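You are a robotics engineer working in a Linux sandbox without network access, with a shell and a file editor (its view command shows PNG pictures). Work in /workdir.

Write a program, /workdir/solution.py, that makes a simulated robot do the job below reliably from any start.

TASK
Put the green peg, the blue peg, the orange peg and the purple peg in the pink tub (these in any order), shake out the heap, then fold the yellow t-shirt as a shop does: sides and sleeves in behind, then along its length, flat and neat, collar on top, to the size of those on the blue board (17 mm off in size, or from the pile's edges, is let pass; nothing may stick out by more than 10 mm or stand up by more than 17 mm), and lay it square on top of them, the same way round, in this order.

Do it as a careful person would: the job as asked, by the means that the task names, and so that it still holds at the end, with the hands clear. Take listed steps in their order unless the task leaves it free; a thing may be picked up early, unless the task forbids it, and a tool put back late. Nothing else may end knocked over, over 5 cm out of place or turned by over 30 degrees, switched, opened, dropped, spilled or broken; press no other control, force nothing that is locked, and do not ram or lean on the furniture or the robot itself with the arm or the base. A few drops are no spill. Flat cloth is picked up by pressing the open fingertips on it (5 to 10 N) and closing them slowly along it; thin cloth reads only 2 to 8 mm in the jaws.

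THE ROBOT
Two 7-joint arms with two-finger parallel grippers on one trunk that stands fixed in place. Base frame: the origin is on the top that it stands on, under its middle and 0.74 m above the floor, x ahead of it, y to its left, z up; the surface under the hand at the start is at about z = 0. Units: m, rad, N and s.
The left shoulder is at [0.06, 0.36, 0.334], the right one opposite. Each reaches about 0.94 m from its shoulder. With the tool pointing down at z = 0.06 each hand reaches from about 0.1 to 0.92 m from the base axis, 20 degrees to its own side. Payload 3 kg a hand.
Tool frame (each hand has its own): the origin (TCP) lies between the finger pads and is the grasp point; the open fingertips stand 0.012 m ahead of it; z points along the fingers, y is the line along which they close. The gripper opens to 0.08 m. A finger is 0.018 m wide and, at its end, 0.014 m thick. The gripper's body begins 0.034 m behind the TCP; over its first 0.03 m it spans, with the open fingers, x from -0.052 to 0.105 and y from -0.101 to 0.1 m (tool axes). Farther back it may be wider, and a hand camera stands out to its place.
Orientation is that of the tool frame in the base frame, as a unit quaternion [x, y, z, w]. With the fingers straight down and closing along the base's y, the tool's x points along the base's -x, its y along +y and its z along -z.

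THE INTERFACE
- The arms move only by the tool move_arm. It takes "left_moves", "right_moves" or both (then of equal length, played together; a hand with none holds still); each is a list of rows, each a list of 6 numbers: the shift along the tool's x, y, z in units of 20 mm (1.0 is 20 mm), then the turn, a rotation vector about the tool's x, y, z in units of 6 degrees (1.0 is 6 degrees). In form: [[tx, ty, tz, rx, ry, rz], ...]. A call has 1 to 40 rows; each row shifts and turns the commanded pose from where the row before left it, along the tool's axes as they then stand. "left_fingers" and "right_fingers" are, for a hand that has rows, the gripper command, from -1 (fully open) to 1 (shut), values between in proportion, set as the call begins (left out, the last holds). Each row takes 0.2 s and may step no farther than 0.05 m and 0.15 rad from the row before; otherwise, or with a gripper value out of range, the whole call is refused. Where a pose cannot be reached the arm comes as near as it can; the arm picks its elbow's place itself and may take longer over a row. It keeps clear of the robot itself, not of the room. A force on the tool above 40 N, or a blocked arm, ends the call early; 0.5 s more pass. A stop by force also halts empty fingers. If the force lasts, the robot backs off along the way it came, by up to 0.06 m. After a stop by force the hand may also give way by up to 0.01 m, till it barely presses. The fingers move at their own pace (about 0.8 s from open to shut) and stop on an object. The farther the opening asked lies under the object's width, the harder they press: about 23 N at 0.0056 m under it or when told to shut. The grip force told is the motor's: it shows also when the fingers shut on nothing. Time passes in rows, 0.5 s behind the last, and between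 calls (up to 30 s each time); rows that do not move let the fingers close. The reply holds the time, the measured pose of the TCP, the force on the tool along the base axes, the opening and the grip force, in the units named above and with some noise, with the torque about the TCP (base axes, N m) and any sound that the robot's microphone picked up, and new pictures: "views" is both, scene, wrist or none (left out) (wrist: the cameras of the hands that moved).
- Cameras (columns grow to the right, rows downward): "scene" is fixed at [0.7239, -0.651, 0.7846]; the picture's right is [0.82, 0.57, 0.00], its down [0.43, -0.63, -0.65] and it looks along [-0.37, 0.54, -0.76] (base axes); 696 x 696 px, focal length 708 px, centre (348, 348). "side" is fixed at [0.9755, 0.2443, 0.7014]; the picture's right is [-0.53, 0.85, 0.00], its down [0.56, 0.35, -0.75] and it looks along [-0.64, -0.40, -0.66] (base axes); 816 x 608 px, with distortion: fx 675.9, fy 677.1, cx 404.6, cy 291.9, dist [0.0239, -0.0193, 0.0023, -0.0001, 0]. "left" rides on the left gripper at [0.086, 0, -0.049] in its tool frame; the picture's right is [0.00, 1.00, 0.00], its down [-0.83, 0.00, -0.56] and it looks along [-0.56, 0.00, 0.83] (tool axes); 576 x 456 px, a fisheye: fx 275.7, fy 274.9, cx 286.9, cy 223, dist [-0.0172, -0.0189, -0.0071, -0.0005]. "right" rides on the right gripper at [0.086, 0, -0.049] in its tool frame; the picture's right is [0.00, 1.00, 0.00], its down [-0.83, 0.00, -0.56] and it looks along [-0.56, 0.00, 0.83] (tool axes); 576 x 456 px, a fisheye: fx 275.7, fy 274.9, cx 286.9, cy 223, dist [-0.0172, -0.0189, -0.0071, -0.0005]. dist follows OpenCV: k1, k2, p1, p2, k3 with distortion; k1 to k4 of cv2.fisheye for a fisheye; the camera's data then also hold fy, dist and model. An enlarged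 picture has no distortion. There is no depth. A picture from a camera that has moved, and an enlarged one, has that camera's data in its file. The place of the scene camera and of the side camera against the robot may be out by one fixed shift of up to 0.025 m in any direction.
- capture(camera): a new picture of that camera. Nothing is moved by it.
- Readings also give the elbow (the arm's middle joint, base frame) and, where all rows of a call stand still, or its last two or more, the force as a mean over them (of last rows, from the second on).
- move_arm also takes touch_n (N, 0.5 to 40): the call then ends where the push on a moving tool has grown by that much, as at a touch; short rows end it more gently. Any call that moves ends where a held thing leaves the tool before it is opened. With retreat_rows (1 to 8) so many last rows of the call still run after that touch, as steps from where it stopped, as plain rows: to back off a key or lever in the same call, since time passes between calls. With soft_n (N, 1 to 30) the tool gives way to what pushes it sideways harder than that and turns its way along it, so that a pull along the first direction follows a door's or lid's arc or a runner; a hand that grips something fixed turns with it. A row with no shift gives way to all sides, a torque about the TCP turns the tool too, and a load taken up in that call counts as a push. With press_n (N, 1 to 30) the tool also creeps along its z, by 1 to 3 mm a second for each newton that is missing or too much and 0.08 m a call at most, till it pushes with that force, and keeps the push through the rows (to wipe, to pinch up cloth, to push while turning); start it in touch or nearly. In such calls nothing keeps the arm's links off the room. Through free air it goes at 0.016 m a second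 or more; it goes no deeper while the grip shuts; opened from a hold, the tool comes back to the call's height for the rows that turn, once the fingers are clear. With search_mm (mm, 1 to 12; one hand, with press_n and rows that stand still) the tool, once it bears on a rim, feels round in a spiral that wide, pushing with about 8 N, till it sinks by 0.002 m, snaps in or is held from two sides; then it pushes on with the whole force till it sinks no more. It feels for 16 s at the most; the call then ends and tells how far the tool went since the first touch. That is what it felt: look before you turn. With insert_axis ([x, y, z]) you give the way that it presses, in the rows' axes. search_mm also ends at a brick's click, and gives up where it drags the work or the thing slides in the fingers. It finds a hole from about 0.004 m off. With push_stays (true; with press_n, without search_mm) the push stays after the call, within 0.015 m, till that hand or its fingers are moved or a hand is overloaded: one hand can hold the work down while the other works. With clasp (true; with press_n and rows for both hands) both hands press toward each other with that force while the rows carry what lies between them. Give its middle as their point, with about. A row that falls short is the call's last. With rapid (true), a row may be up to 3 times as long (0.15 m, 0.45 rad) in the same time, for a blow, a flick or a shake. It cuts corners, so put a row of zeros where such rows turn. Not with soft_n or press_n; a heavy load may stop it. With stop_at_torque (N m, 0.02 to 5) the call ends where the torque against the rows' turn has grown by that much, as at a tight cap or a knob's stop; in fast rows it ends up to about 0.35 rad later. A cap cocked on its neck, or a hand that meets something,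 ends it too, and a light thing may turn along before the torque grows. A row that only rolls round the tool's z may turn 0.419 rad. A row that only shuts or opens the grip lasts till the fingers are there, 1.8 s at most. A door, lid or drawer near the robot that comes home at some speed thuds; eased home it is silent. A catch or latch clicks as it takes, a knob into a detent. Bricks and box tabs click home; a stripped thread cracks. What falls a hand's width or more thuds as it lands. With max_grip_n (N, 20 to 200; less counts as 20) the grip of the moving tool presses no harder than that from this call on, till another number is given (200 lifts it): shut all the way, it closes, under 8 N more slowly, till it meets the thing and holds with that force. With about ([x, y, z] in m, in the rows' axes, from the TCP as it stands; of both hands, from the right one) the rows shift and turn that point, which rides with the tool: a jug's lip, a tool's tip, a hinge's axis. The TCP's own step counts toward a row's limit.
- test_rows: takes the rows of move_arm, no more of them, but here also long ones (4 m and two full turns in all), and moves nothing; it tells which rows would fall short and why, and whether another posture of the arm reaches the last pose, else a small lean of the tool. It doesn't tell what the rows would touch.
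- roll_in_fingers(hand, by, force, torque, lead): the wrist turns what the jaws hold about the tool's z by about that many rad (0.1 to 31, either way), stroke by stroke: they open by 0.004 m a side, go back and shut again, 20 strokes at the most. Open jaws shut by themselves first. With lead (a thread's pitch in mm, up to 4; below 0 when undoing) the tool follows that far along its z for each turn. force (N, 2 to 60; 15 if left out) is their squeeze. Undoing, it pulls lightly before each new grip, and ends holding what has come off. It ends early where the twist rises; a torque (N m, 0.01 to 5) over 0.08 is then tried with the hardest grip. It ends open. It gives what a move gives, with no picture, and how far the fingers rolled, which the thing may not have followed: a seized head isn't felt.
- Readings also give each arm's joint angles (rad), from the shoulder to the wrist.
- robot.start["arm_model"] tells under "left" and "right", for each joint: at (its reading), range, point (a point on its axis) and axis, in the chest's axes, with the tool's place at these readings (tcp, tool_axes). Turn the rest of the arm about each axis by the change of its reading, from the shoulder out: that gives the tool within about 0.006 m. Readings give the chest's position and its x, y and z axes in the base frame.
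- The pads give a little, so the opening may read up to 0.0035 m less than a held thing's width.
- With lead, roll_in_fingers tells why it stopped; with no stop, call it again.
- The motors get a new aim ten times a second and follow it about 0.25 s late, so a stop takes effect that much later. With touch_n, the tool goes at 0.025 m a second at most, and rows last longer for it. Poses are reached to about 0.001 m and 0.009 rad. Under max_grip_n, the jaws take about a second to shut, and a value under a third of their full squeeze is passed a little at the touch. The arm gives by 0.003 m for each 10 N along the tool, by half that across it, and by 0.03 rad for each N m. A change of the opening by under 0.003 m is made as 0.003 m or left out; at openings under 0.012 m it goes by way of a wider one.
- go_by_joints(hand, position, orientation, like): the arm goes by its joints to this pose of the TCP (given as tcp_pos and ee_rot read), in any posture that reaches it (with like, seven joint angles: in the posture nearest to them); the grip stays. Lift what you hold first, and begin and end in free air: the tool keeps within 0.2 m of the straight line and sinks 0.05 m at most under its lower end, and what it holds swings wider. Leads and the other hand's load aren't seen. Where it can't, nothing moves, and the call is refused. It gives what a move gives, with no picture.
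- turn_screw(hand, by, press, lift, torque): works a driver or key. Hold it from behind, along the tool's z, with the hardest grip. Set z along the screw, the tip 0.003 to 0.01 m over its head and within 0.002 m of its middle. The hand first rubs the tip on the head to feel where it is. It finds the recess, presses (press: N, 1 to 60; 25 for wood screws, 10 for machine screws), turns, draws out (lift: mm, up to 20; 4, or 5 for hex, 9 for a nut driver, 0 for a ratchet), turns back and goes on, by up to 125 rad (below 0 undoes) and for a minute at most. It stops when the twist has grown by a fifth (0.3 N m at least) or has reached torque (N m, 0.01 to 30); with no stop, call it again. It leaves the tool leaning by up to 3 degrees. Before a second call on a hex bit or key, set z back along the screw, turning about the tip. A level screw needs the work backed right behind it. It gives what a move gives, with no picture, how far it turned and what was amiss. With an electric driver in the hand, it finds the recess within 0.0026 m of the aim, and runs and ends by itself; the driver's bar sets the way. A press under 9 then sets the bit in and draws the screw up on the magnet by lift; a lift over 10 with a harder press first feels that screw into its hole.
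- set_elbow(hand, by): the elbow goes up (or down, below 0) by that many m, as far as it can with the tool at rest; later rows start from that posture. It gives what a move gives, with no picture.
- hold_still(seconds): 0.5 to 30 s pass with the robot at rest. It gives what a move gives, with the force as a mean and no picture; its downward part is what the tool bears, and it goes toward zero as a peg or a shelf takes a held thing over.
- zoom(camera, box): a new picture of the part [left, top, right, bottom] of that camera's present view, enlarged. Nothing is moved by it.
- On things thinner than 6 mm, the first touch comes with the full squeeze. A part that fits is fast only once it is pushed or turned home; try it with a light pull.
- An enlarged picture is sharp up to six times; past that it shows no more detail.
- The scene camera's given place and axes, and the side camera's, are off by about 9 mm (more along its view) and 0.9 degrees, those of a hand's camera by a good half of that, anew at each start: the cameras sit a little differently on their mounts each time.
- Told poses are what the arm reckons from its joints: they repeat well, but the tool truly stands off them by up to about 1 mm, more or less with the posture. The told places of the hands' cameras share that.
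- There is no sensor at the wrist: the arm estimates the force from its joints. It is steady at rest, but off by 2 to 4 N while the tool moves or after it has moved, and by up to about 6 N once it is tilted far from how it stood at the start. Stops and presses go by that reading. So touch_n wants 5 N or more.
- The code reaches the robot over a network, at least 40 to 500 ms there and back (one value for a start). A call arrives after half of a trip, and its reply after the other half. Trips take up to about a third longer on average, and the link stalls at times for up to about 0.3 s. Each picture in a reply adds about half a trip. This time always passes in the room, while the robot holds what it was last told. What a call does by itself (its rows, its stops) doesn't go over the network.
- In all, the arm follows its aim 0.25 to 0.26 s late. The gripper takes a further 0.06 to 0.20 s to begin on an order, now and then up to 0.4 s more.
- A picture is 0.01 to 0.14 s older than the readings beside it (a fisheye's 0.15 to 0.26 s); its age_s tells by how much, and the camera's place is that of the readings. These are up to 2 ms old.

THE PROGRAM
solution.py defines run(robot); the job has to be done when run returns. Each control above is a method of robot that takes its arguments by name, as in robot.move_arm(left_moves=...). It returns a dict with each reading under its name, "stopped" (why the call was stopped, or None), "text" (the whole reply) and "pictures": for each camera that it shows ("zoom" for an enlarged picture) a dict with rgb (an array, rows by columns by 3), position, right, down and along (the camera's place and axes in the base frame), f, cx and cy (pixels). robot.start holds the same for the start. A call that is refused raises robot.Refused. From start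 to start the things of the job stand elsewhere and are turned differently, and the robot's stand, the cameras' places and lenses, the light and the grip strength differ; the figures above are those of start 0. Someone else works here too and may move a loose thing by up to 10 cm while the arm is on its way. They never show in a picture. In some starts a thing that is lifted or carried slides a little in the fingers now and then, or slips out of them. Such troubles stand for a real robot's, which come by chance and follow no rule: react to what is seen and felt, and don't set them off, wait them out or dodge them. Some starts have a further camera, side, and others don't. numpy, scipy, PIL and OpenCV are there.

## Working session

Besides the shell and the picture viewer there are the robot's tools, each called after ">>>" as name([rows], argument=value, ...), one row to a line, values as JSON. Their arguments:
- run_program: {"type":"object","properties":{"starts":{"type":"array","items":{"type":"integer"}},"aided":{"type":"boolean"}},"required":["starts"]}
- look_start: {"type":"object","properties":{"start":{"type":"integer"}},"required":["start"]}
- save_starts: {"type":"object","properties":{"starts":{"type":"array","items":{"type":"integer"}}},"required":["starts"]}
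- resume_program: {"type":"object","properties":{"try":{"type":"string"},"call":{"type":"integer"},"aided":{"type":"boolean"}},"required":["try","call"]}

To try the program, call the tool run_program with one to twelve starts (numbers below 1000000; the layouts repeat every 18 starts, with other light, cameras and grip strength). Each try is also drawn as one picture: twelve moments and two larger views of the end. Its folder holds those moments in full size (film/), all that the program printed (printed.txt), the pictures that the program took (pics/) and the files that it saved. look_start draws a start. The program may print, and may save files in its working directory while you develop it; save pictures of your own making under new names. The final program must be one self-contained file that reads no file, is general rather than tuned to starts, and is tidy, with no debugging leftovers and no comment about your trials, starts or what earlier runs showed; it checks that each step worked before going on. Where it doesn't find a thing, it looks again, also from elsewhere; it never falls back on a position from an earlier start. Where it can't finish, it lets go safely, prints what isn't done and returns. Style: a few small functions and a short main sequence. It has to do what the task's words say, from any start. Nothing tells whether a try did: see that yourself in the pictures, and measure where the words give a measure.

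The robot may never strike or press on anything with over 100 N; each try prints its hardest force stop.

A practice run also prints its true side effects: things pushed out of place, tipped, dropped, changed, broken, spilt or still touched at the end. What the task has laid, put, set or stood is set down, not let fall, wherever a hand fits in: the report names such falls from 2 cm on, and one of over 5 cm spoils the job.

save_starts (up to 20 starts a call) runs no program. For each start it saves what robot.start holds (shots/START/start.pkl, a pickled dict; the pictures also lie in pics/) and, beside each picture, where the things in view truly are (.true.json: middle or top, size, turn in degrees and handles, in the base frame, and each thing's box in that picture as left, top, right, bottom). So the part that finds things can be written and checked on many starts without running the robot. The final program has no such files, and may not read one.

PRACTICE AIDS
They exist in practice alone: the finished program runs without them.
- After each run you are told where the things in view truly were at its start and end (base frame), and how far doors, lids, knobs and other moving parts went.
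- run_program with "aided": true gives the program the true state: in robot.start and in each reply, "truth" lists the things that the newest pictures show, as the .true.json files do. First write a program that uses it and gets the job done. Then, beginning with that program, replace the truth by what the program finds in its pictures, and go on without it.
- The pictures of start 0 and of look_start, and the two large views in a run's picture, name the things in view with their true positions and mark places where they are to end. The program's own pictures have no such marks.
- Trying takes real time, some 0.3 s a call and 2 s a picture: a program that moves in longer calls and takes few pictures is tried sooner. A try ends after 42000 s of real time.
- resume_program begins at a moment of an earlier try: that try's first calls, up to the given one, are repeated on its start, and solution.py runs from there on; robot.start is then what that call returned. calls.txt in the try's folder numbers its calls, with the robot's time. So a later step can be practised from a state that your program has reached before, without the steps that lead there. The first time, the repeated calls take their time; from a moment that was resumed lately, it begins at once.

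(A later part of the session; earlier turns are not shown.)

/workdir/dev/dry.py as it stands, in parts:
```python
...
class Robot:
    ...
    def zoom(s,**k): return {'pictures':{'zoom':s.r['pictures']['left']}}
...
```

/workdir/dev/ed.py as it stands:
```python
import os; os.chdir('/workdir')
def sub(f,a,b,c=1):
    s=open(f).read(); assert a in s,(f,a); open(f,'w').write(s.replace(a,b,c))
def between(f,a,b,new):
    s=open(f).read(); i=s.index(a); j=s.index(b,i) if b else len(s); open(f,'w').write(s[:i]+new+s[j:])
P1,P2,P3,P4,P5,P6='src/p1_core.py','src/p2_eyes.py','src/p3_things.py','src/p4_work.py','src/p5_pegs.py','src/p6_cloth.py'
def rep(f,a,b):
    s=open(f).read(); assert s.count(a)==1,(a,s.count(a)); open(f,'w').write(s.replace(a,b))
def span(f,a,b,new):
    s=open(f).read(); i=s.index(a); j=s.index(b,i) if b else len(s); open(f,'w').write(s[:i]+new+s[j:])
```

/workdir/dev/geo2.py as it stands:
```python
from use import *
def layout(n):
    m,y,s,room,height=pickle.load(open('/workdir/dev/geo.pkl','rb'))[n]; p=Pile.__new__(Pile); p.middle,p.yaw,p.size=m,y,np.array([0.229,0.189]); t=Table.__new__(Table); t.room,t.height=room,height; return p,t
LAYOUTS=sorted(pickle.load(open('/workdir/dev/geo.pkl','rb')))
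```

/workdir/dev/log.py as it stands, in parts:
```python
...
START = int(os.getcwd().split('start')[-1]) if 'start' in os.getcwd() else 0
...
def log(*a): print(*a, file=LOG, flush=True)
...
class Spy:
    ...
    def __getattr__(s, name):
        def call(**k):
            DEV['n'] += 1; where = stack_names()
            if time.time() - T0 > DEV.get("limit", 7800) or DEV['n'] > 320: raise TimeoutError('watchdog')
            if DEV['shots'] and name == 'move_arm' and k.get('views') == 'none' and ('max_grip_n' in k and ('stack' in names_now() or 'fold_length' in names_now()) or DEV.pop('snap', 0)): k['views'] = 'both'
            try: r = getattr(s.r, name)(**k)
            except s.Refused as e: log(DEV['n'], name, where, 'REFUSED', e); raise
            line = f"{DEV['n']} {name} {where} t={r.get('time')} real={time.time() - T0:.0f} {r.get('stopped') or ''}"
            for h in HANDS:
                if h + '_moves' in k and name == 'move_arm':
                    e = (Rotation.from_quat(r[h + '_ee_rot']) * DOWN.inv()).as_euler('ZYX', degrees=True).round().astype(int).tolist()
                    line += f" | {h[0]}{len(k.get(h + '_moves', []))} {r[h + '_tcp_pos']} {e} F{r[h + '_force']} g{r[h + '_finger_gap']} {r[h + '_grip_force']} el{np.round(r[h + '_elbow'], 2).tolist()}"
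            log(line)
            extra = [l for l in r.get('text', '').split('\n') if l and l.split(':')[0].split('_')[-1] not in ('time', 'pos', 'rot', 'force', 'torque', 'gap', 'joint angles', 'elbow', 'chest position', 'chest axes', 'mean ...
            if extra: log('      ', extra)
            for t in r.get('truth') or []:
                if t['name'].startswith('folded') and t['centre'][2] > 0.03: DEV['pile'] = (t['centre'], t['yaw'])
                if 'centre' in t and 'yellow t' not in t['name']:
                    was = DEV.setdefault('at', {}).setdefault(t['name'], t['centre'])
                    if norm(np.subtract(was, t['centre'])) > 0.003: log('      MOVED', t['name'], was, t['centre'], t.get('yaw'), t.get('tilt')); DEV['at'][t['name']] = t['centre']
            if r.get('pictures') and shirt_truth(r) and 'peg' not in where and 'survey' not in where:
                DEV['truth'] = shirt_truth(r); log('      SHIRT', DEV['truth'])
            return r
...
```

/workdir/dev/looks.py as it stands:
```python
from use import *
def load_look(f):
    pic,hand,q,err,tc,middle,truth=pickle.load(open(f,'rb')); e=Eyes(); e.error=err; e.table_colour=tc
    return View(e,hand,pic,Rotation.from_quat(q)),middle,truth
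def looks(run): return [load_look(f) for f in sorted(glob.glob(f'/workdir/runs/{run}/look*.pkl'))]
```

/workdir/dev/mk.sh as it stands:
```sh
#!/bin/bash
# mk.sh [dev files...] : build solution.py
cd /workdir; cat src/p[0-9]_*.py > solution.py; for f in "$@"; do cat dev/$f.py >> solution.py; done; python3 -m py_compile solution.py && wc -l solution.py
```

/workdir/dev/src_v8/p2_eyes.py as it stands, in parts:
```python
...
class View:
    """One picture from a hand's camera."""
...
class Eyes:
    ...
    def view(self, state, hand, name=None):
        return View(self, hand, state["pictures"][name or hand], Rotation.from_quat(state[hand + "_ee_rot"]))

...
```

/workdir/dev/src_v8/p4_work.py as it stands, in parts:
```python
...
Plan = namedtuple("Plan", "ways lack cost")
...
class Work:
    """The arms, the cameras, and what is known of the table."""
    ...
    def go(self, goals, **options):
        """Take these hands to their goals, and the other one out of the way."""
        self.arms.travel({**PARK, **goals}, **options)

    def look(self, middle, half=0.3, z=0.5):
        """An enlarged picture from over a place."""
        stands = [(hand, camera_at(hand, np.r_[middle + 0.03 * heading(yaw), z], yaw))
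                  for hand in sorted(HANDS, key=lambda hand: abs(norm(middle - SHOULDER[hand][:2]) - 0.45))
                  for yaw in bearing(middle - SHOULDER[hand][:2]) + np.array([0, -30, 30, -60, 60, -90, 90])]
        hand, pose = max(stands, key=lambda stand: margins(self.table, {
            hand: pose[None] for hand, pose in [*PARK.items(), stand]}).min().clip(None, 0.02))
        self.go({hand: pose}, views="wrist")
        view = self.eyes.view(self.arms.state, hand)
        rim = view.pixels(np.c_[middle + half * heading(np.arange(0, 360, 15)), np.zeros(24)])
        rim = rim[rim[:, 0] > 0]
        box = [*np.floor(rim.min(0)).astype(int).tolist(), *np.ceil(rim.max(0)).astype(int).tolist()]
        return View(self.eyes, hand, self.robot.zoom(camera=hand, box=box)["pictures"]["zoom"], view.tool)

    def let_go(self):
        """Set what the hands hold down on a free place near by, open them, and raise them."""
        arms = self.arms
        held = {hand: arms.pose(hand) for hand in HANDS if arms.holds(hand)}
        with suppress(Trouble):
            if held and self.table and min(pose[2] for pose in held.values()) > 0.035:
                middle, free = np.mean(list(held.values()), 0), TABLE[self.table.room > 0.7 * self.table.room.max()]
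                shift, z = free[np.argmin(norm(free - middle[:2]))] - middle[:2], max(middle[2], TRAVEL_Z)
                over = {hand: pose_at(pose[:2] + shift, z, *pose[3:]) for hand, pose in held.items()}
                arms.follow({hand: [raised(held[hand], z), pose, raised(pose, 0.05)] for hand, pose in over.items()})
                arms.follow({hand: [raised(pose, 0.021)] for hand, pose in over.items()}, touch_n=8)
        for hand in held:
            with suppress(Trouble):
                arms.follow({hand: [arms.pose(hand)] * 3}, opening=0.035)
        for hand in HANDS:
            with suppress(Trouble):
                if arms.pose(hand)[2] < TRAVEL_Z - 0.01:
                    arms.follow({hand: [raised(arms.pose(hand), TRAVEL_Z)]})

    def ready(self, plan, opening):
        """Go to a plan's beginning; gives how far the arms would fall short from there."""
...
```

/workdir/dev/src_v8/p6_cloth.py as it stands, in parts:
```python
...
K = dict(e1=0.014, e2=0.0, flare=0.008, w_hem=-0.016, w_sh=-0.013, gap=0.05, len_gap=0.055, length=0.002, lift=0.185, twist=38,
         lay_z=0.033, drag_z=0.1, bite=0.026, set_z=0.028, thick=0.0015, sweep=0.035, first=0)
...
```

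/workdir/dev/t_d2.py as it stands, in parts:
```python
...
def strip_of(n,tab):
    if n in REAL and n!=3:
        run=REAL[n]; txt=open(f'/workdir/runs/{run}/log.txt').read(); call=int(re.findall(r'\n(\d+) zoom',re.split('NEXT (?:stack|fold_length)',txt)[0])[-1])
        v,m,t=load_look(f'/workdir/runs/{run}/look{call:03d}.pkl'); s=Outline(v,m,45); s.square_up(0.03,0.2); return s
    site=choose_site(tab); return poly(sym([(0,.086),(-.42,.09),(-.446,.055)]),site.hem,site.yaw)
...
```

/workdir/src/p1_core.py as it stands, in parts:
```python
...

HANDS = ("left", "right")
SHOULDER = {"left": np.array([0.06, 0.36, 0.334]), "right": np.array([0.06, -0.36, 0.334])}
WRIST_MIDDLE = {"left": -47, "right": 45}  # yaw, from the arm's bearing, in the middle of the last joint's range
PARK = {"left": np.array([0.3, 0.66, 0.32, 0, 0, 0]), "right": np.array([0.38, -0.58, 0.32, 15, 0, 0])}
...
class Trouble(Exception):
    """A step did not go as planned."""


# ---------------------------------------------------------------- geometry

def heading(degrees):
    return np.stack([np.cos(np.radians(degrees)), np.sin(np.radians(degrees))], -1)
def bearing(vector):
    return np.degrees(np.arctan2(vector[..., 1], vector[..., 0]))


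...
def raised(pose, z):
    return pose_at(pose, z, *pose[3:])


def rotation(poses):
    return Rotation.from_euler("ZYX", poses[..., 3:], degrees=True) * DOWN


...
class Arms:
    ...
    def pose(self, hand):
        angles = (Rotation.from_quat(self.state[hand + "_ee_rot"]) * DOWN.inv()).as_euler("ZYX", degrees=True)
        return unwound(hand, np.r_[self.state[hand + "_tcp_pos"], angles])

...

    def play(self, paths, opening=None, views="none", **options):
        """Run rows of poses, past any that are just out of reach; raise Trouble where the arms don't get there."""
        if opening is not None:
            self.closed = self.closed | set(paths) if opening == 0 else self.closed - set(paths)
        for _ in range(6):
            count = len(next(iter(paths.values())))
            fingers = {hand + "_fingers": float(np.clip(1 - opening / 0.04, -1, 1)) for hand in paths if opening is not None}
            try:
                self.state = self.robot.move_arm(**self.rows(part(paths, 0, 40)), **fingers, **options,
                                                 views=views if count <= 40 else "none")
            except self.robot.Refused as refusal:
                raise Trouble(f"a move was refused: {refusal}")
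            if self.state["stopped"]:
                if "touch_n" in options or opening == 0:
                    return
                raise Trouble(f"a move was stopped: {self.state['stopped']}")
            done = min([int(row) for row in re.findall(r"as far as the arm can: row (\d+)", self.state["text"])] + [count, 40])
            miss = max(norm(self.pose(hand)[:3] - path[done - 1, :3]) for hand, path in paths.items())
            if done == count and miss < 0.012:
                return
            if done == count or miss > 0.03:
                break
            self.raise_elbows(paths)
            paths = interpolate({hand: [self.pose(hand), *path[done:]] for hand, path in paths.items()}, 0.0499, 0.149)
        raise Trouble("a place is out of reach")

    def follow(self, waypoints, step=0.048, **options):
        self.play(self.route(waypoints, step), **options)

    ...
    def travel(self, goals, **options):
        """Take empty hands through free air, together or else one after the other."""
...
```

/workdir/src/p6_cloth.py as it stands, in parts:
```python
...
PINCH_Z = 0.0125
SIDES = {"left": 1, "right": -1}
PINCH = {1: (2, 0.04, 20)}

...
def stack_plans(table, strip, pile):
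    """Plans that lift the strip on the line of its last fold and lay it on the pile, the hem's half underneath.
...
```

```bash
cd /workdir && cat src/p5_pegs.py; ls runs | tail -20; ls runs/022_start234 | head -40
```

```text
# ---------------------------------------------------------------- the pegs

PEGS = ("green", "blue", "orange", "purple")


def sightings_of(views, colour):
    """The sightings (view, middle, bearing) of a peg at the place that most views agree on."""
    found = [(view, *peg) for view in views for peg in pegs_in(view, colour, TABLE)]
    groups = [[other for other in found if norm(other[1] - one[1]) < 0.03] for one in reversed(found)]
    return max(groups, key=len, default=[])


def loose_pegs(views):
    """Middle and bearing of each peg on the table, from the nearest view."""
    seen = {colour: sightings_of(views, colour) for colour in PEGS}
    return {colour: min(found, key=lambda s: norm(s[0].mount()[0][:2] - s[1]))[1:] for colour, found in seen.items() if found}


def peg_way(work, peg, tub, slot):
    """The hand that does it best, and its way: over the peg, at it, up, high over the tub, and just over it."""
    (middle, along), (centre, side) = peg, tub
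    across = side + 45 + 90 * (slot // 2)
    place, plans = centre + heading(across) * (0.016, -0.016)[slot % 2], []
    for yaw in sorted(along + (across - 90 - along) % 180 - np.array([0, 180]), key=lambda yaw: abs(yaw - along)):
        way = [pose_at(middle, z, along) for z in (0.09, 0.018, 0.11)] + [pose_at(place, z, yaw) for z in (0.26, 0.078)]
        plans += either_hand(work.table, way, {0: (2, 0.04, 0.05), 1: (2, 0.04, 0.1), 4: (2, 0.04, 0.2)})
        if plans[0].cost < 0.5:
            break
    (hand, way), = min(plans, key=lambda plan: round(plan.cost)).ways.items()
    way[1, 2] += 0.025 * abs(np.sin(np.radians(way[1, 5])))
    return hand, way


def close_look(view, colour, peg):
    """Where a peg lies in a view from close by; glare may leave only its shape to go by."""
    found = pegs_in(view, colour, grid_about(peg[0], 0.17))
    if not found and not np.nanmean(view.shows(grid_about(peg[0], [0.028, 0.006], peg[1]), PEG_Z, "table")) < 0.5:
        raise Trouble(f"the {colour} peg has gone from its place")
    return found[0] if found else peg


def take_peg(work, colour, peg, tub, slot):
    """Look at a peg from close by and pick it up; gives the hand and its way."""
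    arms = work.arms
    for _ in range(3):
        hand, way = peg_way(work, peg, tub, slot)
        work.go({hand: way[0]}, opening=0.04, views="wrist")
        seen = close_look(work.eyes.view(arms.state, hand), colour, peg)
        shift, turn, peg = seen[0] - peg[0], near(seen[1], peg[1]) - peg[1], seen
        if norm(shift) < 0.012 and abs(turn) < 15:
            break
    else:
        raise Trouble(f"the {colour} peg doesn't lie still")
    way[:3] += [*shift, 0, turn, 0, 0]
    arms.follow({hand: [way[0], raised(way[1], 0.04)]})
    arms.follow({hand: [way[1]]}, touch_n=10)
    if arms.pose(hand)[2] > way[1, 2] + 0.006:
        raise Trouble(f"something is in the way of the {colour} peg")
    arms.shut([hand])
    if not 0.012 < arms.opening(hand) < 0.024:
        raise Trouble(f"the {colour} peg isn't in the fingers")
    return hand, way


def tub_under(work, hand, way, tub):
    """Follow a way to over the tub and look at it, from higher up if it isn't there."""
    for lead in (way, [raised(way[-1], 0.45)]):
        work.arms.follow({hand: [*lead, lead[-1]]}, views="wrist")
        seen = find_tub([work.eyes.view(work.arms.state, hand)], grid_about(tub[0], 0.25))
        if seen:
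            return seen[0], tub[1] + wrap(4 * (seen[1] - tub[1])) / 4
    raise Trouble("the tub has gone from its place")


def put_peg(work, colour, peg, tub, slot):
    """Move one peg into the tub; gives where the tub was seen."""
    arms = work.arms
    hand, way = take_peg(work, colour, peg, tub, slot)
    seen = tub_under(work, hand, way[2:4], tub)
    over = way[4] + [*(seen[0] - tub[0]), 0, seen[1] - tub[1], 0, 0]
    work.table.add(inside(TABLE, seen[0], 0.12, seen[1]), 0.057)
    arms.follow({hand: [raised(over, 0.12), over]})
    if arms.opening(hand) < 0.012:
        raise Trouble(f"the {colour} peg has slipped out")
    arms.play(interpolate({hand: [arms.pose(hand), raised(over, (0.03, 0.042)[slot // 2])]}), touch_n=8)
    if arms.pose(hand)[2] > 0.06:
        raise Trouble("the tub has gone from its place")
    arms.play(interpolate({hand: [arms.pose(hand)] * 5 + [raised(over, 0.12)]}), opening=arms.opening(hand) + 0.008)
    return seen


def put_pegs_away(work):
    """Put the pegs in the tub; gives the last views of the table, and the pegs that are not in."""
    views = work.survey(SURVEY)
    work.eyes.calibrate([(view, colour, middle) for colour in PEGS for view, middle, _ in sightings_of(views, colour)])
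    placed, loose, order = set(), loose_pegs(views), list(PEGS)
    for _ in range(7):
        work.arms.table, tub = Table(views), find_tub(views)
        for colour in [colour for colour in order if colour in loose and tub]:
            try:
                tub = put_peg(work, colour, loose[colour], tub, len(placed))
                placed.add(colour)
            except Trouble as trouble:
                print(f"Looking again: {trouble}.")
                order.sort(key=colour.__eq__)
                work.let_go()
                break
        views = work.survey(SURVEY[2::-1] if len(placed) == len(PEGS) else SURVEY[::-1])
        loose = loose_pegs(views)
        placed -= set(loose)
        if not loose and tub:
            break
    return views, [colour for colour in PEGS if colour not in placed]
019_start196
019_start201
020_start198
020_start202
020_start207
020_start209
020_start211
020_start219
021_start216
021_start218
021_start220
021_start225
021_start228
021_start229
022_start234
022_start236
022_start237
022_start238
022_start243
022_start247
calls.txt
film
film.png
log.txt
look042.pkl
look044.pkl
look052.pkl
look065.pkl
look075.pkl
look083.pkl
look091.pkl
look100.pkl
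look102.pkl
look116.pkl
pics
printed.txt
solution.py
```

```bash
cd /workdir && cat > /tmp/e.py <<'E'
from ed import *
rep(P1,'''HANDS = ("left", "right")
''','''HANDS = ("left", "right")
SIDES = {"left": 1, "right": -1}
''')
rep(P6,'''SIDES = {"left": 1, "right": -1}
''','')
rep(P1,'''    """A step did not go as planned."""
''','''    """A step did not go as planned."""


class OutOfReach(Trouble):
    """An arm fell short of where it was sent."""
''')
rep(P1,'''        raise Trouble("a place is out of reach")
''','''        raise OutOfReach("a place is out of reach")
''')
rep(P1,'''    def play(self, paths''','''    def twisted(self, hand):
        return (np.abs(self.state[hand + "_joint angles"])[[2, 4]] > [0.7, 1.2]).any()

    def untwist(self, hand, goal):
        """Take a hand through free air by its joints, into the plain posture with the elbow up."""
        side, out = SIDES[hand], bearing(goal[:2] - SHOULDER[hand][:2])
        like = np.radians([-side * out, -17, 0, 137, 0, 57, side * (goal[3] - out)])
        with suppress(self.robot.Refused):
            self.state = self.robot.go_by_joints(hand=hand, position=goal[:3].tolist(), like=like.tolist(),
                                                 orientation=rotation(goal).as_quat().tolist())

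    def play(self, paths''')
rep(P4,'''        self.arms.travel({**PARK, **goals}, **options)
''','''        arms = self.arms
        try:
            arms.travel({**PARK, **goals}, **options)
        except OutOfReach:
            for hand in HANDS:
                with suppress(OutOfReach):
                    arms.follow({hand: [raised(arms.pose(hand), max(arms.pose(hand)[2], 0.25))]})
                if arms.pose(hand)[2] > 0.2:
                    arms.untwist(hand, PARK[hand])
            arms.travel({**PARK, **goals}, **options)
''')
rep(P4,'''        return View(self.eyes, hand, self.robot.zoom(camera=hand, box=box)["pictures"]["zoom"], view.tool)
''','''        view = View(self.eyes, hand, self.robot.zoom(camera=hand, box=box)["pictures"]["zoom"], view.tool)
        for hand in filter(self.arms.twisted, HANDS):
            self.arms.untwist(hand, PARK[hand])
        return view
''')
rep('dev/log.py','''el{np.round(r[h + '_elbow'], 2).tolist()}"''','''el{np.round(r[h + '_joint angles'], 1).tolist()}"
                if name == 'go_by_joints' and h == k['hand']: line += f" {h} {r[h + '_tcp_pos']} {r[h + '_joint angles']}"''')
E
PYTHONPATH=dev python3 /tmp/e.py && sed -n 1,60p dev/dry.py; cat dev/fake.py | head -70; grep -n "go_by_joints" -r runs/*/calls.txt | head -5
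```

```text
import use,time,traceback
from use import *
class Robot:
    class Refused(Exception): pass
    def __init__(s,start): s.start=s.r=dict(start); s.n=0; s.t=0
    def move_arm(s,**k):
        s.n+=1; r=s.r=dict(s.r); r['text']=''; r['stopped']='touch' if 'touch_n' in k else None; m=3 if k.get('rapid') else 1
        L=[len(k[h+'_moves']) for h in HANDS if h+'_moves' in k]; assert len(set(L))==1 and 1<=L[0]<=40,L
        for h in HANDS:
            p,R=np.array(r[h+'_tcp_pos']),Rotation.from_quat(r[h+'_ee_rot']); bad=None
            for i,row in enumerate(k.get(h+'_moves',[])[:(2 if 'touch_n' in k and len(L)==2 else 40)]):
                t,w=np.array(row[:3])*0.02,np.radians(np.array(row[3:])*6)
                assert norm(t)<=0.05*m and norm(w)<=0.15*m,('step',s.n,h,i,t,w)
                p=p+R.apply(t); R=R*Rotation.from_rotvec(w); q=unwound(h,np.r_[p,(R*DOWN.inv()).as_euler('ZYX',degrees=True)])[None]
                mm=[reach_margin(h,q)[0]+0.008,body_margin(q)[0]+0.005,s.work.table.headroom(q)[0]+0.002]
                if min(mm)<0 and (bad is None or min(mm)<bad[0]): bad=(round(min(mm),3),['reach','body','head'][int(np.argmin(mm))],i,q[0].round(2).tolist())
            if bad: print('   !!',s.n,[f.name for f in traceback.extract_stack()][-5:-2],h,bad)
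            r[h+'_tcp_pos']=p; r[h+'_ee_rot']=R.as_quat(); r[h+'_elbow']=[0,0,1]
            if h+'_fingers' in k: r[h+'_finger_gap']=max(0.004,0.04*(1-k[h+'_fingers'])); r[h+'_grip_force']=30*(k[h+'_fingers']==1)
        s.t+=0.2*L[0]+0.8; return r
    def test_rows(s,**k):
        assert all(len(v)<=40 and norm(np.array(v)[:,:3]).sum()*0.02<4 for v in k.values()); return {'text':''}
    def zoom(s,**k): return {'pictures':{'zoom':s.r['pictures']['left']}}
def poly(P,origin,yaw):
    P=np.array(P); g=grid_about([0,0],0.5,0); m=np.zeros(g.shape[:2],'u1')
    cv2.fillPoly(m,[((P-g[0,0])/CELL)[:,::-1].round().astype('i4')],1); return origin+g[m>0]@heading(np.array([yaw,yaw+90]))
sym=lambda H:H+[(a,-c) for a,c in H[::-1]]
half=[(0,.156),(-.26,.156),(-.27,.2),(-.33,.2),(-.39,.125),(-.446,.055)]; cut=[(0,.092),(-.42,.092),(-.446,.055)]
only=[int(a) for a in sys.argv[1:] if a.isdigit()]; verbose='v' in sys.argv
for a in sys.argv[1:]:
    if '=' in a: K[a.split('=')[0]]=eval(a.split('=')[1])
plan=Work.approach; look=Work.look; cs=choose_site; PileReal=Pile
for n,S,T in surveys():
    if only and n%18 not in only: continue
    rb=Robot(S[-1]); w=rb.work=Work(rb); V=[w.eyes.view(r,h) for r in S for h in HANDS]; st=dict(k=-1,t=time.time())
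    def best_view(middle): g=grid_about(middle,0.15,0,0.01); return min(V,key=lambda v:np.isnan(v.shows(g,0,'table')).mean()*5+norm(v.mount()[0][:2]-middle))
    def lk(s,middle,*a): look(s,middle,*a); return best_view(middle)
    def site(t): st['site']=cs(t); return st['site']
    def see(work,middle,yaw):
        work.look(middle); k=st['k']=st['k']+1; hem,ax,_=st['site']; st['t']=time.time()
        if k==0: st['heap']=Outline(best_view(middle),middle,yaw); return st['heap']
        s=Outline.__new__(Outline); s.front_up=True; W=st['ways']
        if k==1:
            far=st['heap'].tip(st['heap'].long_axis()+180); L=norm(middle-far)+0.015
            s.points=poly([(L,.02),(L,-.02),(0,-.1),(-L,-.03),(-L,.03),(0,.1)],middle,bearing(middle-far))
        elif k==2: s.points=poly(sym([(0,.154),(-.25,.156),(-.27,.2),(-.3,.2)]),hem-0.05*heading(ax)+0.03*heading(ax+90)*K.get('off',1),ax+11)
        elif k==3: s.points=poly(sym(half),hem,ax)
        elif k==6: s.points=poly(sym([(0,.088),(-.205,.092),(-.229,.055)]),middle+0.115*heading(ax),ax)
        else:
            d=W['left'][-2][:2]-W['left'][1][:2]
            if k==4: st['side']=np.sign(d@heading(ax+90)); st['shift']=d-0.04*unit(d)
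            s.points=poly((cut+[(a,-c) for a,c in half[::-1]] if k==4 else sym(cut))*np.array([1,st['side']]),hem+st['shift'],ax)
        s.middle=s.points.mean(0); s.turn_to(yaw); return s
    def pl(s,plans,opening):
        seen=[]
        def gen():
            for p in plans: seen.append(p); yield p
        W=st['ways']=plan(s,gen(),opening); p=[p for p in seen if p.ways is W][0]; name=sys._getframe(2).f_code.co_name
        if verbose or p.lack>0.002 or name in('stack','fold_length'): print('  ',name,'#%d lack %.3f cost %.0f t %.1f'%(len(seen),p.lack,p.cost,time.time()-st['t']),{h[0]:[tuple((q[3:].round().astype(int)).tolist()) for q in (W[h] if verbose else W[h][[1,4,7]] if name in('stack','fold_length') else W[h][1:2])] for h in W})
        return W
"""dry run: python3 dev/fake.py startnumber  (checks row limits, reach, hand distance; no physics)"""
import sys,os,pickle,runpy,numpy as np
from scipy.spatial.transform import Rotation as Rot
n=int(sys.argv[1]); os.makedirs(f'/tmp/fk_start{n}',exist_ok=True); os.chdir(f'/tmp/fk_start{n}')
import json,glob
M=runpy.run_path('/workdir/solution.py'); 
SH={'left':np.array([0.06,0.36,0.334]),'right':np.array([0.06,-0.36,0.334])}
def reach(h,p,R):
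    z=R.apply([0,0,1]); f=p-0.207*z-SH[h]; r=np.array([f[0],f[1],0]); r-=z*(r@z); r/=np.linalg.norm(r)
    x=R.apply([-1,0,0]); rel=(np.degrees(np.arctan2(x[1],x[0])-np.arctan2(f[1],f[0]))-(-47 if h=='left' else 45)+180)%360-180
    return np.linalg.norm(f-0.088*r),rel
class Robot:
    class Refused(Exception): pass
    def __init__(s):
        s.start=pickle.load(open(f'/workdir/shots/{n%18}/start.pkl','rb')); d={}
        for f in glob.glob(f'/workdir/shots/{n%18}/pics/*.true.json'):
            for t in json.load(open(f))['things']: d[t['name']]=t
        s.start['truth']=list(d.values()); s.r=dict(s.start); s.n=0
    def move_arm(s,**k):
        s.n+=1; r=s.r=dict(s.r); m=3 if k.get('rapid') else 1; tr={}
        L=[len(k[h+'_moves']) for h in SH if h+'_moves' in k]; assert len(set(L))==1 and 1<=L[0]<=40,L
        for h in SH:
            p,R=np.array(r[h+'_tcp_pos']),Rot.from_quat(r[h+'_ee_rot']); tr[h]=[]; bad=None
            for i,row in enumerate(k.get(h+'_moves',[[0]*6]*L[0])):
                t,w=np.array(row[:3])*0.02,np.radians(np.array(row[3:])*6)
                assert np.linalg.norm(t)<=0.05*m and np.linalg.norm(w)<=0.15*m,('step',s.n,h,i,t,w)
                p=p+R.apply(t); R=R*Rot.from_rotvec(w); d,rel=reach(h,p,R); tr[h].append(p)
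                if not 0.185<d<0.705 or abs(rel)>158 or np.hypot(*p[:2])<0.16: bad=bad or (i,p.round(3),round(d,3),round(rel))
            if bad: print('!!REACH',s.n,h,bad)
            r[h+'_tcp_pos']=p.round(4).tolist(); r[h+'_ee_rot']=R.as_quat().tolist()
            if h+'_fingers' in k: assert -1<=k[h+'_fingers']<=1; r[h+'_finger_gap']=max(0.004,0.04*(1-k[h+'_fingers']))
        dm=np.linalg.norm(np.array(tr['left'])-tr['right'],axis=1).min()
        if dm<0.24: print('!!CLOSE',s.n,round(dm,3))
        r['time']+=0.2*L[0]+0.8
        if 'FAKE' in M: M['FAKE'](s)
        return r
    def capture(s,camera): return s.r
    def zoom(s,camera,box): return {'pictures':{'zoom':s.r['pictures'][camera]}}
    def hold_still(s,seconds): return s.r
M['run'](Robot())
```

```bash
cd /workdir && export OMP_NUM_THREADS=1 && cat > dev/t_emb.py <<'E'
from t_d2 import *
import json
H=dict(p0=17,twist=33,rolls=(85,),p0r=17,inset=.018); K0=dict(K); out={}
for n in (0,2,4,9,13,11):
    pile,tab=layout(n); strip=strip_of(n,tab); out[n]=[]
    for name,var in (('T0',{}),('H',H)):
        K.update(K0); K.update(var); P=stack_plans(tab,strip,pile)
        print(n,name,[(round(p.lack,3),round(p.cost)) for p in P],flush=True)
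        for p in [p for p in P if p.lack<0.004][:3]: out[n].append((name,round(p.cost),{h:w.round(4).tolist() for h,w in p.ways.items()}))
open('/workdir/dev/emb.py','w').write('EMB='+repr(out)+'\n')
E
cd dev && time python3 t_emb.py
cat > x10.py <<'E'
def MAIN(robot):
    DEV['shots'] = False
    work = Work(robot); arms = work.arms
    for name, cost, ways in EMB[START % 18]:
        ways = {h: np.array(w) for h, w in ways.items()}
        s = work.ready(Plan(ways, 0, 0), 0.05)
        print(name, cost, 'short %.3f' % s, [np.round(arms.state[h + '_joint angles'], 1).tolist() for h in HANDS])
        try: work.go({})
        except Trouble as t: print('T', t)
        for h in HANDS:
            if arms.twisted(h):
                a = np.round(arms.state[h + '_joint angles'], 1).tolist(); arms.untwist(h, PARK[h]); print('  untwist', h, a, np.round(arms.state[h + '_joint angles'], 1).tolist())
    for h in HANDS:
        arms.untwist(h, PARK[h] + [0.1, 0, 0, 40, 0, 0]); print(h, arms.pose(h).round(3), np.round(arms.state[h + '_joint angles'], 1).tolist())
E
cd .. && dev/mk.sh log emb x10
```

```text
0 T0 [(0, 5), (0, 6), (0, 28), (np.float64(0.002), 40)]
0 H [(0, 0), (0, 1)]
2 T0 [(0, 8), (0, 9), (0, 20), (np.float64(0.0), 25)]
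2 H [(0, 4), (0, 4)]
4 T0 [(0, 5), (0, 9), (np.float64(0.007), 202), (np.float64(0.007), 258)]
4 H [(np.float64(0.0), 29), (np.float64(0.001), 769)]
9 T0 [(0, 21), (0, 21), (np.float64(0.002), 51), (np.float64(0.006), 95)]
9 H [(0, 7), (0, 8)]
13 T0 [(np.float64(0.0), 48), (np.float64(0.005), 61), (np.float64(0.007), 86), (np.float64(0.006), 92), (np.float64(0.007), 391), (np.float64(0.007), 408), (np.float64(0.009), 420), (np.float64(0.01), 528)]
13 H [(np.float64(0.013), 1589), (np.float64(0.019), 1984), (np.float64(0.07), 3400), (np.float64(0.07), 3661)]
11 T0 [(np.float64(0.0), 30), (np.float64(0.002), 52), (np.float64(0.007), 76), (np.float64(0.006), 79), (np.float64(0.007), 321), (np.float64(0.008), 388), (np.float64(0.008), 476), (np.float64(0.011), 530)]
11 H [(np.float64(0.013), 729), (np.float64(0.144), 56413), (np.float64(0.159), 109260), (np.float64(0.158), 112751)]
1318 solution.py
real	0m37.508s
user	0m36.971s
sys	0m0.394s
```

>>> run_program(starts=[252,254,256,261,265,263], aided=true)

```text
start 252: the program ran to its end; ended at 56 s after 17 calls; force stops 0; side effects: none; picture: runs/023_start252/film.png
truly, at the start (base frame, m): green peg middle [0.622, 0.008, 0.009], turned 157.0 degrees; tub top [0.553, -0.319, 0.004], turned 114.0 degrees; blue peg middle [0.556, 0.096, 0.009], turned 135.0 degrees; orange peg middle [0.479, 0.177, 0.009], turned 149.0 degrees; purple peg middle [0.545, -0.037, 0.009], turned -84.0 degrees; yellow t-shirt middle [0.464, -0.528, 0.032], its own corners (two of the hem, then the upper outer ends) [[0.522, -0.473, 0.001], [0.471, -0.526, 0.001], [0.362, -0.484, 0.001], [0.555, -0.551, 0.001]], the middle of its top edge [0.385, -0.565, 0.005], 21% lying open; pink tub middle [0.553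, -0.319, 0.028], turned 114.0 degrees
truly, at the end (base frame, m): green peg middle [0.622, 0.008, 0.009], turned 157.0 degrees; tub top [0.553, -0.319, 0.004], turned 114.0 degrees; blue peg middle [0.556, 0.096, 0.009], turned 135.0 degrees; orange peg middle [0.479, 0.177, 0.009], turned 149.0 degrees; purple peg middle [0.545, -0.037, 0.009], turned -84.0 degrees; yellow t-shirt middle [0.464, -0.528, 0.032], its own corners (two of the hem, then the upper outer ends) [[0.522, -0.473, 0.001], [0.471, -0.526, 0.001], [0.362, -0.484, 0.001], [0.555, -0.551, 0.001]], the middle of its top edge [0.385, -0.565, 0.005], 21% lying open; pink tub middle [0.553, -0.319, 0.028], turned 114.0 degrees
T0 5 short 0.000 [[0.6, 0.6, 0.3, 2.0, -0.1, 1.4, 0.1], [0.3, 0.3, -0.1, 2.2, 0.5, 1.1, -2.5]]
T0 6 short 0.000 [[0.6, 0.4, 0.3, 2.2, -0.1, 1.1, 0.1], [-0.1, 0.4, 0.3, 2.0, 0.5, 1.3, 0.6]]
T0 28 short 0.000 [[0.6, 0.6, 0.2, 1.9, -0.1, 1.4, 0.1], [0.3, 0.3, -0.1, 2.2, 0.6, 1.1, -2.5]]
H 0 short 0.117 [[0.7, 0.2, 0.0, 2.7, -0.9, -0.0, 0.8], [0.3, 0.2, 0.0, 2.3, 0.4, 0.8, -2.3]]
H 1 short 0.136 [[0.7, 0.2, -0.0, 2.7, -0.9, -0.0, 0.9], [-0.0, 0.2, 0.3, 2.3, 0.3, 0.8, 0.9]]
left [ 0.401  0.66   0.32  40.133 -0.215 -0.079] [-0.7, -0.3, -0.0, 2.4, 0.0, 1.0, -0.0]
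right [ 4.8000e-01 -5.8000e-01  3.2000e-01  5.5026e+01 -1.0200e-01 -5.3000e-02] [-0.4, -0.2, -0.1, 2.3, -0.0, 1.0, -1.4]
calls 17 real 191

start 254: the program ran to its end; ended at 55 s after 17 calls; force stops 0; side effects: none; picture: runs/023_start254/film.png
truly, at the start (base frame, m): green peg middle [0.625, 0.03, 0.009], turned 109.0 degrees; tub top [0.584, -0.331, 0.004], turned 142.0 degrees; blue peg middle [0.423, -0.004, 0.009], turned -14.0 degrees; orange peg middle [0.475, 0.162, 0.009], turned 157.0 degrees; purple peg middle [0.534, -0.005, 0.009], turned 109.0 degrees; yellow t-shirt middle [0.521, -0.531, 0.032], its own corners (two of the hem, then the upper outer ends) [[0.567, -0.466, 0.001], [0.527, -0.528, 0.001], [0.412, -0.508, 0.001], [0.615, -0.536, 0.001]], the middle of its top edge [0.45, -0.583, 0.005], 20% lying open; pink tub middle [0.584, -0.331, 0.028], turned 142.0 degrees; washing basin middle [0.795, -0.237, 0.03], turned 134.0 degrees
truly, at the end (base frame, m): green peg middle [0.625, 0.03, 0.009], turned 109.0 degrees; tub top [0.584, -0.331, 0.004], turned 142.0 degrees; blue peg middle [0.423, -0.004, 0.009], turned -14.0 degrees; orange peg middle [0.475, 0.162, 0.009], turned 157.0 degrees; purple peg middle [0.534, -0.005, 0.009], turned 109.0 degrees; yellow t-shirt middle [0.521, -0.531, 0.032], its own corners (two of the hem, then the upper outer ends) [[0.567, -0.466, 0.001], [0.527, -0.528, 0.001], [0.412, -0.508, 0.001], [0.615, -0.536, 0.001]], the middle of its top edge [0.45, -0.583, 0.005], 20% lying open; pink tub middle [0.584, -0.331, 0.028], turned 142.0 degrees
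T0 8 short 0.000 [[0.6, 0.6, 0.3, 1.8, -0.2, 1.5, 0.1], [0.3, 0.3, -0.2, 2.2, 0.6, 1.0, -2.5]]
T0 9 short 0.000 [[0.6, 0.5, 0.3, 2.0, -0.2, 1.2, 0.1], [-0.1, 0.4, 0.2, 2.0, 0.6, 1.3, 0.6]]
T0 20 short 0.000 [[0.6, 0.6, 0.3, 1.8, -0.2, 1.5, 0.1], [0.3, 0.3, -0.2, 2.1, 0.6, 1.1, -2.5]]
H 4 short 0.082 [[0.7, 0.2, 0.1, 2.6, -0.1, -0.0, 0.0], [0.3, 0.2, -0.1, 2.3, 0.4, 0.8, -2.3]]
H 4 short 0.082 [[0.7, 0.3, 0.1, 2.6, -0.2, -0.0, 0.1], [0.0, 0.2, 0.2, 2.3, 0.3, 0.8, 0.9]]
left [ 0.4    0.66   0.32  39.986  0.078 -0.215] [-0.7, -0.3, 0.0, 2.4, 0.0, 1.0, -0.0]
right [ 4.8100e-01 -5.8000e-01  3.2000e-01  5.5128e+01  4.9000e-02  1.5500e-01] [-0.4, -0.2, -0.1, 2.3, -0.0, 1.0, -1.4]
calls 17 real 193

start 256: the program ran to its end; ended at 52 s after 14 calls; force stops 0; side effects: none; picture: runs/023_start256/film.png
truly, at the start (base frame, m): green peg middle [0.561, -0.073, 0.009], turned 160.0 degrees; tub top [0.527, -0.421, 0.004], turned 135.0 degrees; blue peg middle [0.469, 0.011, 0.009], turned 123.0 degrees; orange peg middle [0.413, 0.098, 0.009], turned 134.0 degrees; purple peg middle [0.42, -0.09, 0.009], turned 149.0 degrees; yellow t-shirt middle [0.427, -0.616, 0.032], its own corners (two of the hem, then the upper outer ends) [[0.479, -0.556, 0.001], [0.434, -0.613, 0.001], [0.321, -0.582, 0.001], [0.521, -0.63, 0.001]], the middle of its top edge [0.352, -0.66, 0.005], 21% lying open; pink tub middle [0.527, -0.421, 0.028], turned 135.0 degrees; washing basin middle [0.687, -0.283, 0.03], turned 141.0 degrees
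truly, at the end (base frame, m): green peg middle [0.561, -0.073, 0.009], turned 160.0 degrees; tub top [0.527, -0.421, 0.004], turned 135.0 degrees; blue peg middle [0.469, 0.011, 0.009], turned 123.0 degrees; orange peg middle [0.413, 0.098, 0.009], turned 134.0 degrees; purple peg middle [0.42, -0.09, 0.009], turned 149.0 degrees; yellow t-shirt middle [0.427, -0.616, 0.032], its own corners (two of the hem, then the upper outer ends) [[0.479, -0.556, 0.001], [0.434, -0.613, 0.001], [0.321, -0.582, 0.001], [0.521, -0.63, 0.001]], the middle of its top edge [0.352, -0.66, 0.005], 21% lying open; pink tub middle [0.527, -0.421, 0.028], turned 135.0 degrees
T0 5 short 0.000 [[0.7, 0.6, 0.2, 1.9, -0.0, 1.4, 0.2], [0.3, 0.2, -0.1, 2.3, 0.5, 1.0, -2.5]]
T0 9 short 0.000 [[0.7, 0.6, 0.2, 1.9, -0.0, 1.4, 0.2], [0.3, 0.2, -0.2, 2.2, 0.6, 1.1, -2.6]]
H 29 short 0.064 [[0.8, 0.2, 0.1, 2.6, -0.4, 0.1, 0.5], [0.3, 0.2, -0.1, 2.3, 0.4, 0.8, -2.4]]
H 769 short 0.057 [[1.1, 0.2, -0.2, 2.7, -0.3, -0.0, -2.7], [0.3, 0.2, -0.1, 2.3, 0.4, 0.8, -2.4]]
left [ 0.4    0.66   0.32  39.986 -0.147  0.068] [-0.7, -0.3, 0.0, 2.4, -0.0, 1.0, -0.0]
right [ 4.8000e-01 -5.8000e-01  3.2000e-01  5.5128e+01 -5.3000e-02  1.0200e-01] [-0.4, -0.2, -0.1, 2.3, -0.0, 1.0, -1.4]
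calls 14 real 173

start 261: the program ran to its end; ended at 53 s after 17 calls; force stops 0; side effects: none; picture: runs/023_start261/film.png
truly, at the start (base frame, m): green peg middle [0.625, 0.013, 0.009], turned 131.0 degrees; tub top [0.568, -0.315, 0.004], turned 124.0 degrees; blue peg middle [0.534, 0.085, 0.009], turned 171.0 degrees; orange peg middle [0.48, 0.149, 0.009], turned 146.0 degrees; purple peg middle [0.496, -0.135, 0.009], turned 49.0 degrees; yellow t-shirt middle [0.499, -0.551, 0.032], its own corners (two of the hem, then the upper outer ends) [[0.536, -0.481, 0.001], [0.505, -0.548, 0.001], [0.388, -0.543, 0.001], [0.593, -0.544, 0.001]], the middle of its top edge [0.436, -0.612, 0.005], 21% lying open; pink tub middle [0.568, -0.315, 0.028], turned 124.0 degrees; washing basin middle [0.729, -0.18, 0.03], turned 139.0 degrees
truly, at the end (base frame, m): green peg middle [0.625, 0.013, 0.009], turned 131.0 degrees; tub top [0.568, -0.315, 0.004], turned 124.0 degrees; blue peg middle [0.534, 0.085, 0.009], turned 171.0 degrees; orange peg middle [0.48, 0.149, 0.009], turned 146.0 degrees; purple peg middle [0.496, -0.135, 0.009], turned 49.0 degrees; yellow t-shirt middle [0.499, -0.551, 0.032], its own corners (two of the hem, then the upper outer ends) [[0.536, -0.481, 0.001], [0.505, -0.548, 0.001], [0.388, -0.543, 0.001], [0.593, -0.544, 0.001]], the middle of its top edge [0.436, -0.612, 0.005], 21% lying open; pink tub middle [0.568, -0.315, 0.028], turned 124.0 degrees
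T0 21 short 0.000 [[0.7, 0.4, 0.2, 2.2, 0.0, 1.1, 0.2], [0.1, 0.4, 0.1, 2.0, 0.6, 1.3, 0.6]]
T0 21 short 0.000 [[0.7, 0.5, 0.2, 2.0, 0.0, 1.4, 0.1], [0.5, 0.4, -0.2, 2.1, 0.6, 1.2, -2.5]]
T0 51 short 0.000 [[0.7, 0.4, 0.2, 2.2, 0.0, 1.0, 0.2], [0.1, 0.4, 0.1, 2.0, 0.5, 1.3, 0.6]]
H 7 short 0.138 [[0.6, 0.2, 0.1, 2.7, -1.2, 0.0, 1.2], [0.5, 0.3, -0.1, 2.2, 0.4, 0.9, -2.4]]
H 8 short 0.149 [[0.6, 0.2, 0.1, 2.7, -1.2, 0.0, 1.1], [0.2, 0.3, 0.2, 2.2, 0.3, 0.9, 0.8]]
left [ 0.4    0.66   0.32  40.133  0.215  0.079] [-0.7, -0.3, 0.0, 2.4, 0.0, 1.0, -0.0]
right [ 4.8000e-01 -5.8000e-01  3.2000e-01  5.5128e+01  5.3000e-02 -1.0200e-01] [-0.4, -0.2, -0.1, 2.3, -0.0, 1.0, -1.4]
calls 17 real 185

start 265: the program ran to its end; ended at 13 s after 5 calls; force stops 0; side effects: none; picture: runs/023_start265/film.png
truly, at the start (base frame, m): green peg middle [0.635, 0.015, 0.009], turned 168.0 degrees; tub top [0.561, -0.334, 0.004], turned 138.0 degrees; blue peg middle [0.575, 0.07, 0.009], turned 82.0 degrees; orange peg middle [0.48, 0.144, 0.009], turned 126.0 degrees; purple peg middle [0.583, -0.033, 0.009], turned 155.0 degrees; yellow t-shirt middle [0.498, -0.54, 0.032], its own corners (two of the hem, then the upper outer ends) [[0.566, -0.501, 0.001], [0.505, -0.54, 0.001], [0.409, -0.474, 0.001], [0.581, -0.584, 0.001]], the middle of its top edge [0.412, -0.558, 0.005], 21% lying open; pink tub middle [0.561, -0.334, 0.028], turned 138.0 degrees; washing basin middle [0.726, -0.208, 0.03], turned 139.0 degrees
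truly, at the end (base frame, m): green peg middle [0.635, 0.015, 0.009], turned 168.0 degrees; tub top [0.561, -0.334, 0.004], turned 138.0 degrees; blue peg middle [0.575, 0.07, 0.009], turned 82.0 degrees; orange peg middle [0.48, 0.144, 0.009], turned 126.0 degrees; purple peg middle [0.583, -0.033, 0.009], turned 155.0 degrees; yellow t-shirt middle [0.498, -0.54, 0.032], its own corners (two of the hem, then the upper outer ends) [[0.566, -0.501, 0.001], [0.505, -0.54, 0.001], [0.409, -0.474, 0.001], [0.581, -0.584, 0.001]], the middle of its top edge [0.412, -0.558, 0.005], 21% lying open; pink tub middle [0.561, -0.334, 0.028], turned 138.0 degrees
T0 48 short 0.033 [[0.6, 0.5, 0.3, 2.1, -0.1, 1.2, 0.1], [-0.0, 0.4, 0.1, 2.1, 0.7, 1.3, 0.6]]
left [ 0.4   0.66  0.32 40.24  0.    0.  ] [-0.7, -0.3, 0.0, 2.4, 0.0, 1.0, -0.0]
right [ 0.48  -0.58   0.32  55.026 -0.207  0.15 ] [-0.4, -0.2, -0.1, 2.3, -0.0, 1.0, -1.4]
calls 5 real 45

start 263: the program ran to its end; ended at 24 s after 8 calls; force stops 0; side effects: none; picture: runs/023_start263/film.png
truly, at the start (base frame, m): green peg middle [0.618, 0.0, 0.009], turned 135.0 degrees; tub top [0.564, -0.328, 0.004], turned 144.0 degrees; blue peg middle [0.539, 0.123, 0.009], turned 24.0 degrees; orange peg middle [0.481, -0.003, 0.009], turned -164.0 degrees; purple peg middle [0.523, -0.102, 0.009], turned 113.0 degrees; yellow t-shirt middle [0.49, -0.533, 0.032], its own corners (two of the hem, then the upper outer ends) [[0.514, -0.458, 0.001], [0.495, -0.528, 0.001], [0.38, -0.545, 0.001], [0.581, -0.509, 0.001]], the middle of its top edge [0.439, -0.604, 0.005], 21% lying open; pink tub middle [0.564, -0.328, 0.028], turned 144.0 degrees; washing basin middle [0.726, -0.218, 0.03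], turned 136.0 degrees
truly, at the end (base frame, m): green peg middle [0.618, 0.0, 0.009], turned 135.0 degrees; tub top [0.564, -0.328, 0.004], turned 144.0 degrees; blue peg middle [0.539, 0.123, 0.009], turned 24.0 degrees; orange peg middle [0.481, -0.003, 0.009], turned -164.0 degrees; purple peg middle [0.523, -0.102, 0.009], turned 113.0 degrees; yellow t-shirt middle [0.49, -0.533, 0.032], its own corners (two of the hem, then the upper outer ends) [[0.514, -0.458, 0.001], [0.495, -0.528, 0.001], [0.38, -0.545, 0.001], [0.581, -0.509, 0.001]], the middle of its top edge [0.439, -0.604, 0.005], 21% lying open; pink tub middle [0.564, -0.328, 0.028], turned 144.0 degrees
T0 30 short 0.000 [[0.6, 0.5, 0.2, 2.0, 0.1, 1.3, 0.3], [-0.1, 0.4, 0.5, 2.0, 0.2, 1.1, -2.4]]
T0 52 short 0.000 [[0.6, 0.4, 0.2, 2.1, 0.1, 1.1, 0.3], [-0.4, 0.7, 0.7, 1.8, 0.2, 1.4, 0.8]]
left [ 0.4    0.66   0.32  40.348  0.294 -0.136] [-0.7, -0.3, -0.0, 2.4, 0.0, 1.0, -0.0]
right [ 4.8000e-01 -5.8000e-01  3.2000e-01  5.5282e+01  1.0100e-01  5.3000e-02] [-0.4, -0.2, -0.1, 2.3, -0.0, 1.0, -1.4]
calls 8 real 82
```

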